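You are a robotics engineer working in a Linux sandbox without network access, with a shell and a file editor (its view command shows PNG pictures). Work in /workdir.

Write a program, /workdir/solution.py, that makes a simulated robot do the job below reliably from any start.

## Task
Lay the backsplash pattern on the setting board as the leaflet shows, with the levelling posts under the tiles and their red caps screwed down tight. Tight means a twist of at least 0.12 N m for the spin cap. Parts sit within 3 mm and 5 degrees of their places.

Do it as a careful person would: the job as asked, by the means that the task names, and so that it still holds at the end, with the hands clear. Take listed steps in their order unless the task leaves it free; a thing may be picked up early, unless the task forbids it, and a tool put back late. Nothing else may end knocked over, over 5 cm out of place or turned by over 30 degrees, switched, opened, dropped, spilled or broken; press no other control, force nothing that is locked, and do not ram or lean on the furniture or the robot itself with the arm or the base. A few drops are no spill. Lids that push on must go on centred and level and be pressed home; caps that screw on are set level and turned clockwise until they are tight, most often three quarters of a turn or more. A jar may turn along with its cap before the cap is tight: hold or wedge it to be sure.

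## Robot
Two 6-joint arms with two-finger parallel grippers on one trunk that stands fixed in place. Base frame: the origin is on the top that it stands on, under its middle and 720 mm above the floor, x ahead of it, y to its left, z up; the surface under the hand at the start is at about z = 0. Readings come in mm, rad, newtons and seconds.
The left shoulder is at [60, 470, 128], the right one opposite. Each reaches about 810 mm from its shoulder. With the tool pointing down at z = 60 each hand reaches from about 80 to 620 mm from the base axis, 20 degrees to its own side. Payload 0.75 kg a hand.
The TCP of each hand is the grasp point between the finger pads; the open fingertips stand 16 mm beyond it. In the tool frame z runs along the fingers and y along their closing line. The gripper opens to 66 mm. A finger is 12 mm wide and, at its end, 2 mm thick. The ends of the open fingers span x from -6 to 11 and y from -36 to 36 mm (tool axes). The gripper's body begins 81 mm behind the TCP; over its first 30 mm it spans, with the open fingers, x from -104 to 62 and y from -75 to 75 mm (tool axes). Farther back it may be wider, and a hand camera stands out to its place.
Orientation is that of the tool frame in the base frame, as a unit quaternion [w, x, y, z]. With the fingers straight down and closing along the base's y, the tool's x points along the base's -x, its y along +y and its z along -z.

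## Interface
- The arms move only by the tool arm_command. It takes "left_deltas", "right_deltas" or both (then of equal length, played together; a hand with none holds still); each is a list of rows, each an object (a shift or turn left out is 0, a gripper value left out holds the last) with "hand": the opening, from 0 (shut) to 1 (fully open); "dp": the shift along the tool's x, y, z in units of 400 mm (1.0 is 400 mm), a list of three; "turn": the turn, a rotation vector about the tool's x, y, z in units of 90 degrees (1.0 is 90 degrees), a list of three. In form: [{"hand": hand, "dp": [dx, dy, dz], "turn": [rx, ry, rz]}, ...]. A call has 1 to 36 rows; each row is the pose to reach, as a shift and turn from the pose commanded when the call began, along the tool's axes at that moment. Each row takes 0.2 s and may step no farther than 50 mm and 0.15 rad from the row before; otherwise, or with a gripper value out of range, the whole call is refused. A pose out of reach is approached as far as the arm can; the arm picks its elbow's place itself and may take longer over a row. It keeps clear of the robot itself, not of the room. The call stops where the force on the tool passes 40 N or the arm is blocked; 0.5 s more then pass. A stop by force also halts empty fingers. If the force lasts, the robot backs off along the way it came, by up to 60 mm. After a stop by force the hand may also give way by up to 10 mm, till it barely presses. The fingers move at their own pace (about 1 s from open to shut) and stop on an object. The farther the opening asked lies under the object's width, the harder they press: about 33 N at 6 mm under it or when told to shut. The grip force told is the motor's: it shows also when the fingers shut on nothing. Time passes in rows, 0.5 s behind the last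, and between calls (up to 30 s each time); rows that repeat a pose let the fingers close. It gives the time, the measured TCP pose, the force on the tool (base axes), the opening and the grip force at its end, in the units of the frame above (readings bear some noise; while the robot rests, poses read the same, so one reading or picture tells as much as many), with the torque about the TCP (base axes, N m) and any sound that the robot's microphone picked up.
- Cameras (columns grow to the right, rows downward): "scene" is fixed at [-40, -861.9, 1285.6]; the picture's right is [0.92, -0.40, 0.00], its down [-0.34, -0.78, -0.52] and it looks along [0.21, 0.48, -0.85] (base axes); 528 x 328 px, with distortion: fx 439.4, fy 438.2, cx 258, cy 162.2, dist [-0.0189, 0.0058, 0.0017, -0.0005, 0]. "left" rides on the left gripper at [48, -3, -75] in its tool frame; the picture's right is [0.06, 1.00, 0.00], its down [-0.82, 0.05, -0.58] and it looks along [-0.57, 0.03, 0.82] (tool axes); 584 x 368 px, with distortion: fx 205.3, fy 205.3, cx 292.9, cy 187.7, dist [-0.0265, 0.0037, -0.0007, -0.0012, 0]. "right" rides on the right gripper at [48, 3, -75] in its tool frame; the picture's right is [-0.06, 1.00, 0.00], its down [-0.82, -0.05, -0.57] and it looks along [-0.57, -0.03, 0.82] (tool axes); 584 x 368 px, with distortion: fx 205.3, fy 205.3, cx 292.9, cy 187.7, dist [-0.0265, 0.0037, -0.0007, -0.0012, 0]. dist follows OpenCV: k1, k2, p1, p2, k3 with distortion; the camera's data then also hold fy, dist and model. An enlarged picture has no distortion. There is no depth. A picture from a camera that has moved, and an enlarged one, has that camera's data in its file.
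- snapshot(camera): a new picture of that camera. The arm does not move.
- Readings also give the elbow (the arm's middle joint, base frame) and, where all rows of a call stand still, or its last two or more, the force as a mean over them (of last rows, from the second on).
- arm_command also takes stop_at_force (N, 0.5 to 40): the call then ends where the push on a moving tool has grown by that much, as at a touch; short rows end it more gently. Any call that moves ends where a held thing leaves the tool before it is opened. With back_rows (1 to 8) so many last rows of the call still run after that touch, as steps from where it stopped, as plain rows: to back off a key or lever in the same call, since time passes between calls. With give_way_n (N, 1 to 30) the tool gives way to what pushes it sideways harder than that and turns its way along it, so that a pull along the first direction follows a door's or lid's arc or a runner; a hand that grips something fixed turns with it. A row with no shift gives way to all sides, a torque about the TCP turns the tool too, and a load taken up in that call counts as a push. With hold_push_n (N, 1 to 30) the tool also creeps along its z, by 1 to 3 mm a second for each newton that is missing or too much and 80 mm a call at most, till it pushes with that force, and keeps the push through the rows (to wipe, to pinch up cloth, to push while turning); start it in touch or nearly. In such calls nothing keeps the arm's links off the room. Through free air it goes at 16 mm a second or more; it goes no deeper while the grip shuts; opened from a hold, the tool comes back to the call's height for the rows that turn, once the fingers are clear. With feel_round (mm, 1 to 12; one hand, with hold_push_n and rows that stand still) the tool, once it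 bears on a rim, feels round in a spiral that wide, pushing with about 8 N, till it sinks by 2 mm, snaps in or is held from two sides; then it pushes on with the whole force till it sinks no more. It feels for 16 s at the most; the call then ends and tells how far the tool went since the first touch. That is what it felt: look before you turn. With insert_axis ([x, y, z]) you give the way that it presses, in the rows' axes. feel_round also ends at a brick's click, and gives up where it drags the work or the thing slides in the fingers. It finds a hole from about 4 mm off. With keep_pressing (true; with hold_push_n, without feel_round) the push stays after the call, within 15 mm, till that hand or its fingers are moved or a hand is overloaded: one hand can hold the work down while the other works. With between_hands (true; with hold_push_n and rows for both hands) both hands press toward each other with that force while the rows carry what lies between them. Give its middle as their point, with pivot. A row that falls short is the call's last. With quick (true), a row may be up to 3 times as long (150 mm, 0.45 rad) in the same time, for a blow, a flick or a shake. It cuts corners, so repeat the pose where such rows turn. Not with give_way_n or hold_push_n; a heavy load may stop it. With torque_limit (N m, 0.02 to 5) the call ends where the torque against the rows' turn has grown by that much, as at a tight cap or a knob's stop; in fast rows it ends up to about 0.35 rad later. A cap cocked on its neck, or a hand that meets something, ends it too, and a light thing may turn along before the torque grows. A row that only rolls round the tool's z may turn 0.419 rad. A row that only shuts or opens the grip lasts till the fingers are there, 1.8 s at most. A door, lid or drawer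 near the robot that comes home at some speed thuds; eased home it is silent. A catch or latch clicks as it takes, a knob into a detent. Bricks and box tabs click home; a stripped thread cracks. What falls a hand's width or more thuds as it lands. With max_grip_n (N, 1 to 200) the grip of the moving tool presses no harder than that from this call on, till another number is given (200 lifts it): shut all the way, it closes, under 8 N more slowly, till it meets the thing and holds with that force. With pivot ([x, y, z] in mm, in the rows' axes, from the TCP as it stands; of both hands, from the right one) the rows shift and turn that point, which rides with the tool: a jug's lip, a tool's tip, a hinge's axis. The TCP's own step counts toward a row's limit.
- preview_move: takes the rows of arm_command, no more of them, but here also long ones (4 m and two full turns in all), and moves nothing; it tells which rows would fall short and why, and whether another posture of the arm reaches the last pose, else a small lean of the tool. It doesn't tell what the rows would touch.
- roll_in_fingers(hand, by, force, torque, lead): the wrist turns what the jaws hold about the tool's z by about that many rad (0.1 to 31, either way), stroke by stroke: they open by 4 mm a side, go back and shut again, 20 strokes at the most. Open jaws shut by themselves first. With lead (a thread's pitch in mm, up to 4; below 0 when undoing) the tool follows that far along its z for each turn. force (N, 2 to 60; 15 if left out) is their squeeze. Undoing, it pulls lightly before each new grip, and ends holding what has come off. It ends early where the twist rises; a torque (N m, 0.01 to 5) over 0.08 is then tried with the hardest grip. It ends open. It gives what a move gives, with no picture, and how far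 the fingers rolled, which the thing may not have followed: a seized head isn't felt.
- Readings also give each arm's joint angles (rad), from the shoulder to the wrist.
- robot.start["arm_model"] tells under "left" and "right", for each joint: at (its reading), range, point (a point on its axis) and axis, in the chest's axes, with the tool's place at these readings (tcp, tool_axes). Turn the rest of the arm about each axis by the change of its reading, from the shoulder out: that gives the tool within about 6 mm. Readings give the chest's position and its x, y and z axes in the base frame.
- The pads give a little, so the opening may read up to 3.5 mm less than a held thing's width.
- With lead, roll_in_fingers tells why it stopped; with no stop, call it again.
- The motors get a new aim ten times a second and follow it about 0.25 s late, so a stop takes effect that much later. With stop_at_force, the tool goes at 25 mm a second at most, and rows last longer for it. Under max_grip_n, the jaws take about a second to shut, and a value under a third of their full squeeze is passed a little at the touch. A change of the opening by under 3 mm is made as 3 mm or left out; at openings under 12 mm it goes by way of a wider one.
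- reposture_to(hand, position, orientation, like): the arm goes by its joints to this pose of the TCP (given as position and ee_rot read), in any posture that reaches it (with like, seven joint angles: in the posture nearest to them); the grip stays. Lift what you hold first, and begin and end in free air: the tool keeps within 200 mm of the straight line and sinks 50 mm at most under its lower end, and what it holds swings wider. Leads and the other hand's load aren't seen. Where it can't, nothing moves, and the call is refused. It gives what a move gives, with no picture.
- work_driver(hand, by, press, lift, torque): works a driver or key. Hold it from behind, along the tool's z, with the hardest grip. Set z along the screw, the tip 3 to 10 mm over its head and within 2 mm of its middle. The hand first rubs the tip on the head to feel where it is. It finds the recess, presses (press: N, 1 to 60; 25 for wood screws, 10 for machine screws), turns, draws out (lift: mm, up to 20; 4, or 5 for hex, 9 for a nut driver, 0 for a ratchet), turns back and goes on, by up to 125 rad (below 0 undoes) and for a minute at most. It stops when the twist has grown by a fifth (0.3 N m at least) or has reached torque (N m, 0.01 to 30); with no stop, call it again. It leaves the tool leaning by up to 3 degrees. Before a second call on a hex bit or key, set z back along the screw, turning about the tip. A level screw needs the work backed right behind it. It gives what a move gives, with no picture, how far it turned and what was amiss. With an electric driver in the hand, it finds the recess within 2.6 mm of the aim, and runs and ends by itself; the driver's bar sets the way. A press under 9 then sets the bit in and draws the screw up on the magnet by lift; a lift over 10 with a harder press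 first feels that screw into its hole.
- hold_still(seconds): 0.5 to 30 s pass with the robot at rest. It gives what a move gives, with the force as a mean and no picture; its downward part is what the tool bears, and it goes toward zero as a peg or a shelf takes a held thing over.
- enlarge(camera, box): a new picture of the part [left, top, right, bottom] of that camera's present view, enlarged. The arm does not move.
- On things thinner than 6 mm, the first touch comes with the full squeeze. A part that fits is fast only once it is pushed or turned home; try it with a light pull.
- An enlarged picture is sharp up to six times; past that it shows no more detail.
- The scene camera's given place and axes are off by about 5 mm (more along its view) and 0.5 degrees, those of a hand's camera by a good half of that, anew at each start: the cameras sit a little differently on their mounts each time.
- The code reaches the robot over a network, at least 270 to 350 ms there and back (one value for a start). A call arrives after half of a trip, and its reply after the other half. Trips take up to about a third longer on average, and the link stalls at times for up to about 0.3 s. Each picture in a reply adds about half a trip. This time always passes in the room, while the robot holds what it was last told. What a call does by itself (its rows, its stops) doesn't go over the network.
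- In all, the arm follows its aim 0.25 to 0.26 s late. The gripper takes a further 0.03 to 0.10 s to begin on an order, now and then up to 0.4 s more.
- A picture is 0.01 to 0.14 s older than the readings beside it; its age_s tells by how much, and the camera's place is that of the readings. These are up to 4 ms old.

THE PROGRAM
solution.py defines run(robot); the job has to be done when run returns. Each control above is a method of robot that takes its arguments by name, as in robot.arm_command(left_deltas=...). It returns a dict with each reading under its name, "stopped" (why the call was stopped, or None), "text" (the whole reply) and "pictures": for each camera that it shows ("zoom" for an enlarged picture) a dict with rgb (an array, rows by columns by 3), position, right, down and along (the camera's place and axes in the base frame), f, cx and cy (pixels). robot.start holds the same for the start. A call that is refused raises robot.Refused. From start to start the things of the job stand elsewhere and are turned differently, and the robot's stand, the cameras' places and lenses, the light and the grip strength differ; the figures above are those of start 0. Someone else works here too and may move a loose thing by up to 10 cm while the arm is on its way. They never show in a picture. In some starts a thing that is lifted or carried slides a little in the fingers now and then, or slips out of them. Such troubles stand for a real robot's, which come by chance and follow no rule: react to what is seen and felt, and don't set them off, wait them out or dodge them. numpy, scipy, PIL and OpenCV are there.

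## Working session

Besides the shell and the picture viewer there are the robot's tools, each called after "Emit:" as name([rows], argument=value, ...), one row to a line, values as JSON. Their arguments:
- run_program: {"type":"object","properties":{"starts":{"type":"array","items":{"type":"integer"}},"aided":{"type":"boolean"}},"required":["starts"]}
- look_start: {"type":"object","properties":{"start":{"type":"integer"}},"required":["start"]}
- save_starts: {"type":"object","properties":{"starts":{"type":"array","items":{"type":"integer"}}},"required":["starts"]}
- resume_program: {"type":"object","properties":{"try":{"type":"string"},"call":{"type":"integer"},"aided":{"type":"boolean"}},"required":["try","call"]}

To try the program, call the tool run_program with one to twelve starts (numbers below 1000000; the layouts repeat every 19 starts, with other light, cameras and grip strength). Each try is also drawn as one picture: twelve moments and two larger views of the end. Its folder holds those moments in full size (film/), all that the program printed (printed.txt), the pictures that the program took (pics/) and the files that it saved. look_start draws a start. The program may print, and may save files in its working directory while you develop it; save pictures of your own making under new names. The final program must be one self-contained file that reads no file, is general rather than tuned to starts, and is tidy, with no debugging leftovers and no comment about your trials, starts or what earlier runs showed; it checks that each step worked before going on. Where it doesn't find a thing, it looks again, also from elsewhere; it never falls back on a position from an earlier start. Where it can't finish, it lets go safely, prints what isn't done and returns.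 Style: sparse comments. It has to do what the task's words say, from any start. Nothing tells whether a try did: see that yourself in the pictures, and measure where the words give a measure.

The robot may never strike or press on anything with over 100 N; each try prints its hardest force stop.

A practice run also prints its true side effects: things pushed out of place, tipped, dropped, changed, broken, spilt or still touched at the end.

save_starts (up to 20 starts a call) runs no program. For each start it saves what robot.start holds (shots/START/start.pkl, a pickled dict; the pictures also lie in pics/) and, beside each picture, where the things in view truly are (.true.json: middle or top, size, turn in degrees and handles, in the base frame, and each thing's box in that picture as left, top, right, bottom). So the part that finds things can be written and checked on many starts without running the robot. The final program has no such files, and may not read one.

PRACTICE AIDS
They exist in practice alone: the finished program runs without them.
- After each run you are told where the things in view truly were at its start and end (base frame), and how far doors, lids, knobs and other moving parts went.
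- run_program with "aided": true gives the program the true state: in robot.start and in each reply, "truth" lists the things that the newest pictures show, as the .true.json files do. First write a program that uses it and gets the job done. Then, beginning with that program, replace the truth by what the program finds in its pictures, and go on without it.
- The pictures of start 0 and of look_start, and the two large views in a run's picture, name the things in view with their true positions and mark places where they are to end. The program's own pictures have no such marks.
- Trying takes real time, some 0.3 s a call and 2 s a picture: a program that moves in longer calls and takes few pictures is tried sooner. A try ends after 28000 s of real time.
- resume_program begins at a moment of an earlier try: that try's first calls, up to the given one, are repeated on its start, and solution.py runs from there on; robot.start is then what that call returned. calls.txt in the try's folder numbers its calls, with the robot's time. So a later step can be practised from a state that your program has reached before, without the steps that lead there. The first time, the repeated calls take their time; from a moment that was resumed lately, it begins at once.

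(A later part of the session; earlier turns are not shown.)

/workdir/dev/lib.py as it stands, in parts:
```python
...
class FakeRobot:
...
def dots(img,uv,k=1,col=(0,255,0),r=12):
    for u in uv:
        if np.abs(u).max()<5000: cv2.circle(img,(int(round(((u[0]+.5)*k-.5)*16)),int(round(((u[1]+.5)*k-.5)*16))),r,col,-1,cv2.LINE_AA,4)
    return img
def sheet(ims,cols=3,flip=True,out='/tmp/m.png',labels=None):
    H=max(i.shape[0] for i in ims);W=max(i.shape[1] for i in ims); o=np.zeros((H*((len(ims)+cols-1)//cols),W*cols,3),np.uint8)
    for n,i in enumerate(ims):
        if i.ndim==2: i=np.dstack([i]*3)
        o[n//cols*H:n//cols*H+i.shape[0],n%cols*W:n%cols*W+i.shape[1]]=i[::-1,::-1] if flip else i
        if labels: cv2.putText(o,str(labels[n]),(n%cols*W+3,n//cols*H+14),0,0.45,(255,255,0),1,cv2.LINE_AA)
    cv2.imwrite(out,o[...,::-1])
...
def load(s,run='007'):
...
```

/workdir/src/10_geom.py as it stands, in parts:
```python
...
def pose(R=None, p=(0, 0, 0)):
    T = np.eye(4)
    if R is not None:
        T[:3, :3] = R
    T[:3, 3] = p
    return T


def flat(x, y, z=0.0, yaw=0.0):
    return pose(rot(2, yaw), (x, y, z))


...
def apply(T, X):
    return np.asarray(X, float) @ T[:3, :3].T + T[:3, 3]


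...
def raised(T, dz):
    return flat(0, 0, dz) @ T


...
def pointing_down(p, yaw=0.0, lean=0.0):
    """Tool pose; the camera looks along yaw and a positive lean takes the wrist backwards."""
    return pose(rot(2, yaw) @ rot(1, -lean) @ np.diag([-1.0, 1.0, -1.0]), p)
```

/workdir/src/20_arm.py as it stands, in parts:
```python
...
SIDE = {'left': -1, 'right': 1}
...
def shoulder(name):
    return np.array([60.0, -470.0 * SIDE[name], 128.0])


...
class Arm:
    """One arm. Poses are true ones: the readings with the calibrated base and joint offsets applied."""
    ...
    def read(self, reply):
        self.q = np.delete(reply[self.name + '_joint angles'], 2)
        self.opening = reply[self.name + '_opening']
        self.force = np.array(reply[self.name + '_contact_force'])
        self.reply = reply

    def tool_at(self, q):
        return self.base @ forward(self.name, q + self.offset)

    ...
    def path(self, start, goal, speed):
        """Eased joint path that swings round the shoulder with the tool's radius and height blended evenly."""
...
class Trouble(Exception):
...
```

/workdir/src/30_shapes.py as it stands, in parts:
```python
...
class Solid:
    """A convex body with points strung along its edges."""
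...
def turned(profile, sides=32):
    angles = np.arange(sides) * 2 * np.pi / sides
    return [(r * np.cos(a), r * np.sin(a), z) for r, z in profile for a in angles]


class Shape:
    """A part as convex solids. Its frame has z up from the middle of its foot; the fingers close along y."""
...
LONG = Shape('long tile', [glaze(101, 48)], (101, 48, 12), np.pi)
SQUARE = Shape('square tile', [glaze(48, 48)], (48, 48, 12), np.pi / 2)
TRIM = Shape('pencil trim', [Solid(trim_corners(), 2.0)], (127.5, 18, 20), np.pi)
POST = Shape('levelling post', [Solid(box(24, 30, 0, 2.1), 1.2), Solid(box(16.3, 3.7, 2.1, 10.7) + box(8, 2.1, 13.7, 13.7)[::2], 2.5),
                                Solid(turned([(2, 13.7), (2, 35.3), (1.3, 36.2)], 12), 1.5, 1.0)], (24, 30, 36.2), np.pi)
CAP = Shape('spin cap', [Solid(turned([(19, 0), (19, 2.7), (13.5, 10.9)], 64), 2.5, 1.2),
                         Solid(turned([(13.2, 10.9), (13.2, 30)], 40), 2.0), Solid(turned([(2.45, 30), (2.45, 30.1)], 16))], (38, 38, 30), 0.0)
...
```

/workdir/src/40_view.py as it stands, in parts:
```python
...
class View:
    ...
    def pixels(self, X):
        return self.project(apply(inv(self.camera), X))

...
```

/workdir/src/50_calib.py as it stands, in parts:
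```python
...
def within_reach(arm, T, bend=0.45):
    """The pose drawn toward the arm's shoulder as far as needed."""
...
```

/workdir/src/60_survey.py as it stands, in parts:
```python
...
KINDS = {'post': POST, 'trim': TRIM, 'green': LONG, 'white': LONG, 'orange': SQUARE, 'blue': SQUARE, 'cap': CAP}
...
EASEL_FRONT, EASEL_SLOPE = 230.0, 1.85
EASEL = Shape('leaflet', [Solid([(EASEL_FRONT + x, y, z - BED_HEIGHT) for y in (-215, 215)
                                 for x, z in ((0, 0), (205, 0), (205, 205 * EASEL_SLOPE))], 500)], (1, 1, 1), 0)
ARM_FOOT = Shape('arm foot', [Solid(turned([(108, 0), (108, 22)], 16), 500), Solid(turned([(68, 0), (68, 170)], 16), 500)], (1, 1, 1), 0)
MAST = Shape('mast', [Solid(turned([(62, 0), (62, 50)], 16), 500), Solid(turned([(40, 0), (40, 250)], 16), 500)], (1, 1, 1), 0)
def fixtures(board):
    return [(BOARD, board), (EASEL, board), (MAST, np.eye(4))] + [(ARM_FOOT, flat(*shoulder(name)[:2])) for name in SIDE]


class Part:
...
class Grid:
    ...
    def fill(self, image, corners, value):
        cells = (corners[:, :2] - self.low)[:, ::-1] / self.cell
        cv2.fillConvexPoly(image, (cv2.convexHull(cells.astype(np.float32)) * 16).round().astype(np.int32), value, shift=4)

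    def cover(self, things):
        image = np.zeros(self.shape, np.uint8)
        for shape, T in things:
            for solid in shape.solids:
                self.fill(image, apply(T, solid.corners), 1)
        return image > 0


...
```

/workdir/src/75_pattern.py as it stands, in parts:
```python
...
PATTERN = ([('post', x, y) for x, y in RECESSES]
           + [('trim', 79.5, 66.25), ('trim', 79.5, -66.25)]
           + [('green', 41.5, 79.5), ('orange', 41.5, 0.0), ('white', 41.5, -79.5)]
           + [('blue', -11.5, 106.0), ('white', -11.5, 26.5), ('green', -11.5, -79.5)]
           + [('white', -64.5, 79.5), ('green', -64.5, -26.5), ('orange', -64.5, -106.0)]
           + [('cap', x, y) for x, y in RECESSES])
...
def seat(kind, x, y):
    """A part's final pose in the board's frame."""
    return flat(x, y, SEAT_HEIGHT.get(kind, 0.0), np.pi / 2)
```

View /tmp/m.png

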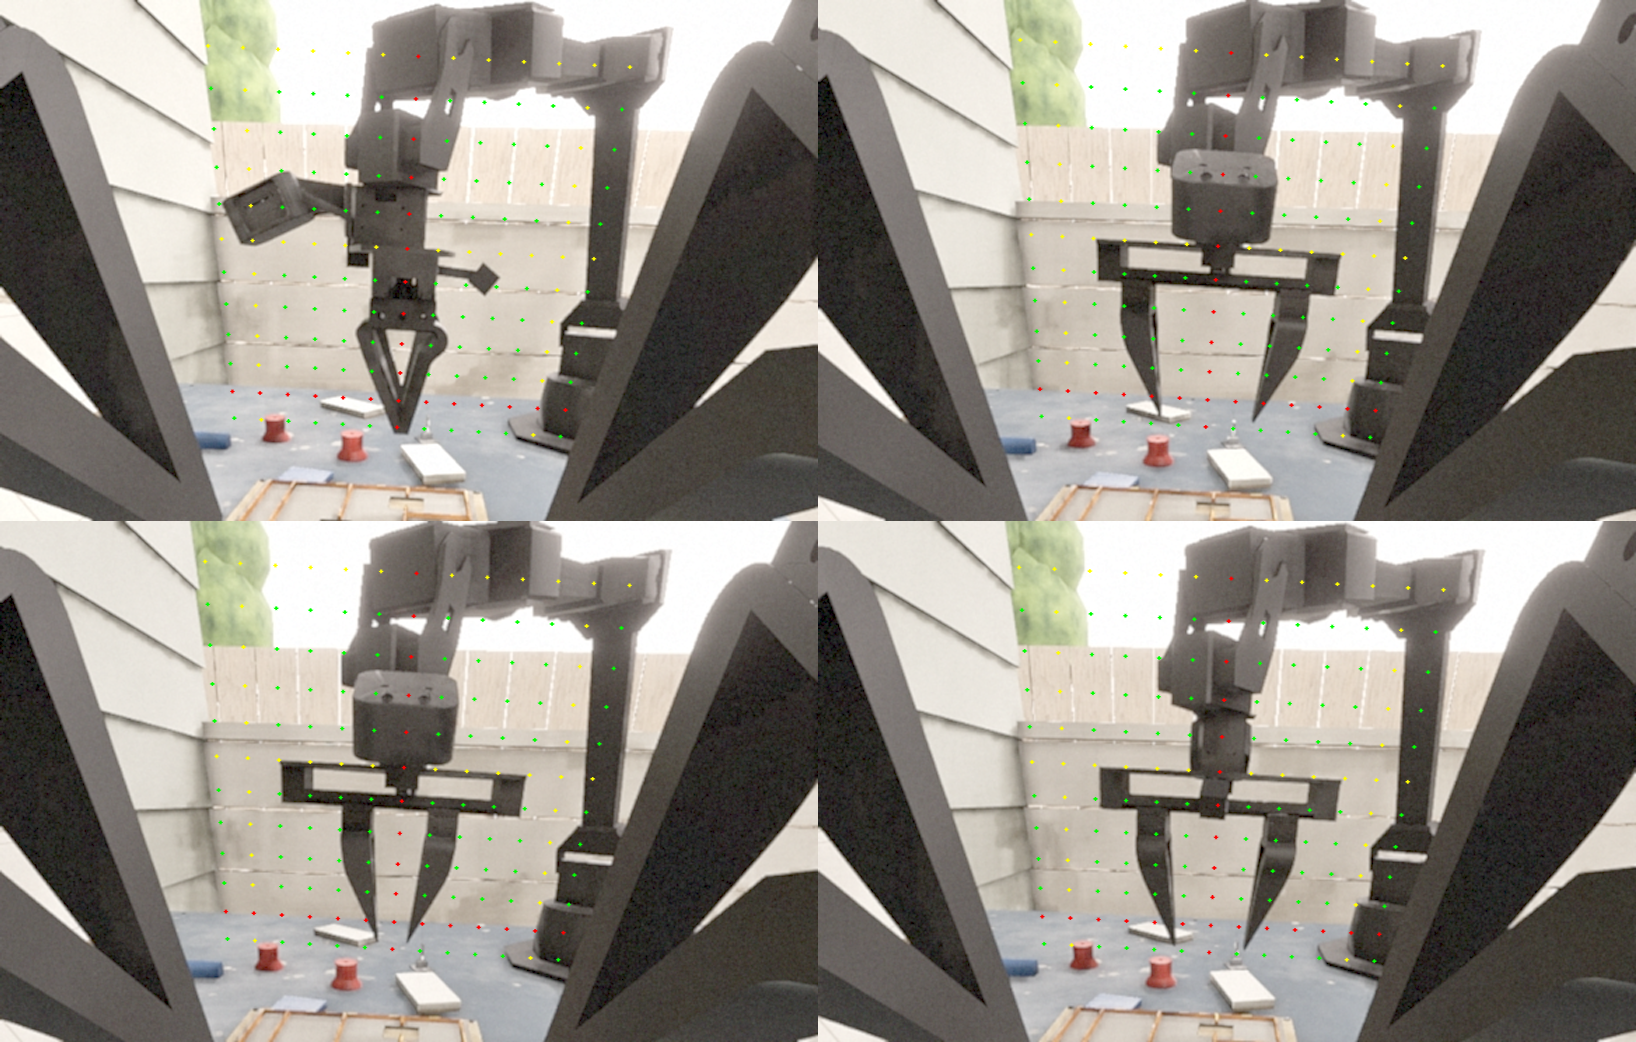

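```bash
cd /workdir
cat > src/70_plan.py <<'E'

# ---------------------------------------------------------------- planning

FINGERTIPS = np.array([2.7, 0.0, 16.0])
LEANS = (0.0, 0.12, -0.12, 0.24, -0.24, 0.36, -0.36, 0.48, 0.6)
HOVER = 46.0
# Width between the fingers, height of the fingertips, and the places along the part where it may be taken.
HOLDS = {LONG: (48.0, 6.0, (0, 18, -18, 34, -34)), SQUARE: (48.0, 6.0, (0, 12, -12)), TRIM: (18.0, 6.0, (0, 25, -25, 48, -48)),
         CAP: (26.4, 16.0, (-FINGERTIPS[0],)), POST: (3.7, 4.5, (0,))}


def block(x, y, z, step=12.0):
    return np.stack(np.meshgrid(*(np.linspace(a, b, int((b - a) / step) + 2) for a, b in (x, y)), z), -1).reshape(-1, 3)


# Rail, bracket, camera and wrist of the gripper.
BODY = np.concatenate([block((-18, 18), (-75, 75), (-73, -101)), block((-118, -35), (-22, 22), (-97, -140)),
                       block((38, 62), (-9, 9), (-73, -95)), block((-40, 40), (-40, 40), (-130, -220), 30.0)])


def finger_points(opening):
    sections = np.array([(16, -3.2, 8.5, 2), (-20, -16, 21, 13), (-45, -26, 29, 21), (-70, -22, 24, 23)], float)
    rings = np.r_[np.linspace(*sections[:2], 10), np.linspace(*sections[1:3], 4), sections[3:]]
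    return np.array([(x, side * (opening / 2 + y), z) for z, x0, x1, thick in rings
                     for side in (-1, 1) for y in (0, thick) for x in np.linspace(x0, x1, 5)])


def underside(shape):
    half = shape.size[:2] / 2
    return block((-half[0], half[0]), (-half[1], half[1]), (0.0,), 7.0)


class Terrain(Grid):
    """Heights of all that stands on the table."""

    def __init__(self, board, things):
        super().__init__((-200, -950), (950, 950), 2.0)
        solids = [apply(T, solid.corners) for shape, T in things if shape is not EASEL for solid in shape.solids]
        height = np.zeros(self.shape, np.float32)
        for corners in sorted(solids, key=lambda corners: corners[:, 2].max()):
            self.fill(height, corners, float(corners[:, 2].max()))
        depth = (self.xy - board[:2, 3]) @ board[:2, 0] - EASEL_FRONT
        height = np.where(self.cover([(EASEL, board)]), 10 + EASEL_SLOPE * depth, height).astype(np.float32)
        self.grown = {margin: cv2.dilate(height, cv2.getStructuringElement(cv2.MORPH_ELLIPSE, (margin + 1,) * 2)) for margin in (2, 8, 16)}
        self.grown[-2] = cv2.erode(height, np.ones((3, 3), np.uint8))

    def room(self, points, margin):
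        """Least height of the points over whatever lies within margin mm of them."""
        i, j = np.clip(np.round((points[:, :2] - self.low) / self.cell).astype(int), 0, np.array(self.shape) - 1).T
        return (points[:, 2] - self.grown[margin][i, j]).min()


class Grasp:
    """An arm's way to hold a part that lies at a pose; tool is the hand's pose in the part's frame."""

    def __init__(self, shape, way, pose):
        self.shape, self.way, self.pose = shape, way, pose
        self.arm, shift, lean = way
        self.width, height, _ = HOLDS[shape]
        self.tool = pointing_down((shift, 0, height + 3 * abs(lean)), 0, lean) @ flat(*-FINGERTIPS)
        self.opening, self.cost = self.width, abs(shift) / 12 + 12 * lean ** 2 + 2 * abs(lean)


def ways_to_hold(arms, shape, leans=LEANS):
    return [(arm, shift, lean) for arm in arms for shift in HOLDS[shape][2] for lean in leans]


def grasps(shape, T, terrain, ways, laying=False):
    """The cheapest grasp of a part at T, for each way to hold it that can be reached and leaves room."""
    # Play of the fingers, margin round them and what that costs.
    fits = ((4, 2, 0.0),) if laying else ((14, 8, 0.0), (14, 2, 1.5), (8, 2, 3.0), (7, -2, 12.0))
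    fingers = [finger_points(HOLDS[shape][0] + play) for play, _, _ in fits]
    found = {}
    for way in ways:
        if np.linalg.norm(T[:2, 3] - shoulder(way[0].name)[:2]) > 660 + 230 * abs(way[2]):
            continue
        for turn in np.arange(0, 2 * np.pi - 0.01, shape.period or np.pi / 8):
            grasp = Grasp(shape, way, T @ flat(0, 0, 0, turn))
            tool = grasp.pose @ grasp.tool
            high = grasp.arm.joints(raised(tool, HOVER), 0.35)
            low = None if high is None else grasp.arm.joints(tool)
            if low is None or terrain.room(apply(tool, BODY), 8) < 6:
                continue
            fit = next((fit for fit, points in zip(fits, fingers) if terrain.room(apply(tool, points), fit[1]) > 0.4), None)
            if fit is not None:
                grasp.opening += fit[0]
                grasp.cost += fit[2] + 3 * (terrain.room(apply(tool, BODY), 16) < 14)
                grasp.cost += 4 * max(0.85 - high[2], 0) + 0.08 * low[5] ** 2 + 2 * max(abs(low[5]) - 2.6, 0)
                if way not in found or grasp.cost < found[way].cost:
                    found[way] = grasp
    return found


def best_pair(takes, gives):
    pairs = [(takes[way].cost + gives[way].cost, takes[way], gives[way]) for way in takes if way in gives]
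    return min(pairs, key=lambda pair: pair[0], default=(np.inf, None, None))


def cheapest(found, count):
    return sorted(found, key=lambda way: found[way].cost)[:count]


def best_relay(shape, takes, gives, terrain):
    """Cost and first leg of the best way to put a part down on a free spot and take it up anew."""
    if not takes or not gives:
        return np.inf, None, None
    ends = [shoulder(cheapest(found, 1)[0][0].name)[:2] for found in (takes, gives)]
    spots = np.dstack(np.meshgrid(np.arange(110, 560, 12), np.arange(-420, 421, 12))).reshape(-1, 2)
    spots = spots[np.argsort(np.max([np.abs(np.linalg.norm(spots - end, axis=1) - 400) for end in ends], axis=0))]
    footprint, best, tried = underside(shape), (np.inf, None, None), 0
    for spot in spots:
        if terrain.room(np.array([[*spot, 1.0]]), 16) < 0:
            continue
        for yaw in np.arange(0, shape.period or 0.1, np.pi / 12):
            T = flat(*spot, 0, yaw)
            if terrain.room(apply(T, footprint), 8) >= 0:
                cost, take, give = best_pair(takes, grasps(shape, T, terrain, cheapest(takes, 5)))
                if cost < best[0]:
                    cost += best_pair(grasps(shape, T, terrain, cheapest(gives, 6)), gives)[0]
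                    best = min(best, (cost + (terrain.room(apply(T, footprint), 16) < 0), take, give), key=lambda pair: pair[0])
                tried += 1
        if tried > (150 if best[1] else 2000):
            break
    return best


def route(arm, goal, terrain, load=()):
    """Poses that lead the hand to the goal clear of the terrain; load holds the points of what it carries."""
    low = np.r_[finger_points(arm.opening), np.reshape(load, (-1, 3))]

    def room(T):
        return min(terrain.room(apply(T, low), 8), terrain.room(apply(T, BODY), 16) - 4)

    def drawn(T, height, share):
        T = flat(*((shoulder(arm.name) - T[:3, 3]) * (share, share, 0))) @ raised(T, max(height - T[2, 3], 0))
        return within_reach(arm, T, 0.3)

    start = arm.tool
    enough = min(12.0, room(start) - 2, room(goal) - 2)
    for height, share in [(0, 0)] + [(height, share) for share in (0, 0.15, 0.3, -0.5) for height in (85, 105, 130, 170, 230)]:
        stops = [drawn(start, height, share), drawn(goal, height, share)]
        if any(T is None for T in stops):
            continue
        stops = [T for T, end in zip(stops, (start, goal)) if np.linalg.norm(T[:3, 3] - end[:3, 3]) > 3] + [goal]
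        joints = [arm.q] + [arm.joints(T, 0.2) for T in stops]
        if all(q is not None for q in joints) and all(
                room(arm.tool_at(q)) >= enough for a, b in zip(joints, joints[1:]) for q in arm.path(a, b, 10.0)):
            return stops
    raise Trouble('no free way for the %s hand' % arm.name)
E
python3 - <<'E'
p='/workdir/src/60_survey.py'; s=open(p).read()
s=s.replace("""ARM_FOOT = Shape('arm foot', [Solid(turned([(108, 0), (108, 22)], 16), 500), Solid(turned([(68, 0), (68, 170)], 16), 500)], (1, 1, 1), 0)""",
"""ARM_FOOT = Shape('arm foot', [Solid(turned([(r, 0), (r, z)], 16), 500) for r, z in ((108, 22), (66, 78), (52, 170))], (1, 1, 1), 0)""")
open(p,'w').write(s)
E
cat > /tmp/t15.py <<'E'
exec(open('/workdir/dev/lib.py').read())
st=pickle.load(open('/workdir/shots/0/start.pkl','rb')); arms=[Arm(FakeRobot(st),n) for n in SIDE]
for s in map(int,sys.argv[1:]):
    B,P=pickle.load(open(f'/workdir/dev/worlds/world{s}.pkl','rb')); loose=[Part(*p) for p in P if p[0]!='post' or p[2]>.3]; laid=[]; o=[]; t0=time.time()
    for kind,x,y in PATTERN:
        sh=KINDS[kind]; tgt=B@seat(kind,x,y)
        if kind=='cap': tgt=raised(tgt,22)
        ter=lambda skip:Terrain(B,fixtures(B)+[(p.shape,p.pose) for p in loose if p is not skip]+[(p.shape,p.pose) for p in laid if p.kind in('post','cap') and skip is not None or p.kind=='cap'])
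        gives=grasps(sh,tgt,ter(1),ways_to_hold(arms,sh,(0.,) if kind=='cap' else LEANS[:7]),True); best=[]
        for p in [p for p in loose if p.kind==kind]:
            T=ter(p); takes=grasps(sh,p.pose,T,ways_to_hold(arms,sh)); c=best_pair(takes,gives); best.append((c[0],c,p,takes,T))
        c0,c,p,takes,T=min(best,key=lambda b:b[0]); w=lambda g:'%s%d,%.2f,o%d'%(g.arm.name[0],g.way[1],g.way[2],g.opening-g.width)
        tag='%s %s/%.1f'%(kind[:2],w(c[1]),c0) if c[1] else kind[:2]+' none'
        if c0>6:
            r=best_relay(sh,takes,gives,T); tag+=' R%.1f'%r[0]+(w(r[1])+str(r[2].pose[:2,3].astype(int)) if r[1] else '[takes %d gives %d]'%(len(takes),len(gives)))
        if c0>3: o.append(tag)
        loose.remove(p); laid.append(Part(kind,B@seat(kind,x,y)))
    print(s,B[:2,3].round(),'%.0fs'%(time.time()-t0),' | '.join(o))
E
python3 /tmp/t15.py 0 1 2 3 4 5 > /tmp/o1 & python3 /tmp/t15.py 7 9 11 13 14 18; wait; cat /tmp/o1
```

```text
7 [288. -52.] 4s po l0,-0.24,o14/4.5 | wh none R18.7r-34,0.12,o7[ 398 -276] | or none R0.1l0,0.00,o14[110 -72]
9 [336.  98.] 7s po l0,0.36,o14/5.5 | tr r0,0.24,o14/3.6 | wh r-18,0.36,o14/8.4 R0.1r0,0.00,o14[134   0] | wh none R0.2r0,0.00,o14[134   0] | ca none R5.8r-2,0.36,o14[110 108]
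11 [339.  -4.] 2s bl r0,0.36,o14/5.2 | wh r0,0.12,o8/4.8 | or r0,0.24,o14/3.2
13 [348.   4.] 10s bl r0,-0.36,o14/5.9 | or none R0.1l0,0.00,o14[134   0] | ca none R5.5r-2,0.36,o14[ 338 -192] | ca none R2.8r-2,0.12,o14[ 338 -192]
14 [339.   0.] 7s po r0,-0.36,o14/5.9 | or none R2.4l0,0.24,o14[134 -12] | ca none R2.8r-2,0.12,o14[ 338 -192]
18 [338.   5.] 5s po l0,0.24,o7/5.8 | tr l0,0.00,o14/3.1 | bl r0,-0.36,o14/6.2 R3.8r0,-0.24,o14[134 -12] | or none R0.1l0,0.00,o14[134   0]
0 [345. -98.] 10s po none R7.2l0,0.36,o14[134 -12] | tr l0,0.36,o14/5.1 | tr r25,-0.12,o14/5.5 | or l12,-0.36,o14/8.3 R0.1l0,0.00,o14[134   0] | gr none R0.1l0,0.00,o14[134 -12] | gr l0,0.36,o14/5.2 | or none R0.1l0,0.00,o14[134   0] | ca none R2.0l-2,0.12,o14[110 -84]
1 [334.  -6.] 4s po none R11.9r0,0.60,o14[ 422 -312] | bl r0,0.36,o14/5.0 | or none R0.1l0,0.00,o14[134   0]
2 [ 340. -100.] 10s po none R0.1l0,0.00,o14[122  60] | po none R0.4l0,0.00,o14[122  60] | tr none R0.1l0,0.00,o14[110  72] | or r0,0.36,o14/4.8 | wh l0,0.00,o8/3.2 | gr l0,0.36,o14/5.5 | or none R0.1l0,0.00,o14[134   0] | ca none R4.1l-2,0.24,o14[110 -96]
3 [341. -54.] 9s po none R0.1l0,0.00,o14[194   0] | po none R0.2l0,0.00,o14[194   0] | or l0,0.24,o14/3.6 | or none R0.1l0,0.00,o14[134   0] | ca none R0.9l-2,0.00,o14[110 -72]
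4 [ 334. -100.] 6s po r0,0.00,o14/4.1 | po none R5.0l0,0.36,o14[134 -12] | tr none R0.1l0,0.00,o14[134   0] | or r0,0.24,o14/3.1 | gr none R0.0l0,0.00,o14[134   0] | wh l0,-0.24,o14/3.7 | gr l0,0.36,o14/5.1 | or none R0.1l0,0.00,o14[134   0]
5 [340. -97.] 10s po r0,-0.24,o14/3.1 | po none R0.2l0,0.00,o14[134   0] | tr none R0.9l0,0.12,o14[134 -24] | or r12,0.36,o14/7.6 R0.0l0,0.00,o14[134   0] | gr l0,0.36,o14/5.3 | or none R0.1l0,0.00,o14[134   0] | ca none R0.9l-2,0.00,o14[110 -72]
```

```bash
cd /workdir; cat > /tmp/a.py <<'E'
exec(open('/workdir/dev/lib.py').read())
ims=[]
for s in (3,7):
  arms,B,o=load(s)
  for v in (o['survey'][0],o['survey'][10]):
    im=(255*(cv2.resize(v.rgb,None,fx=1.5,fy=1.5,interpolation=2)/255.)**.6).astype(np.uint8)
    for z in range(0,261,20): dots(im,v.pixels(np.array([[x,0,z] for x in range(-60,81,20)],float)),1.5,(255,0,0) if z%100==0 else (0,255,0),20)
    ims.append(im)
f=cv2.imread('/workdir/runs/007_start3/film/04_76s.png')[...,::-1]
ims[3]=cv2.resize(f[60:400,60:460],(650,552),interpolation=2)[::-1,::-1]
sheet(ims,2)
E
python3 /tmp/a.py
```

```text
(no output)
```

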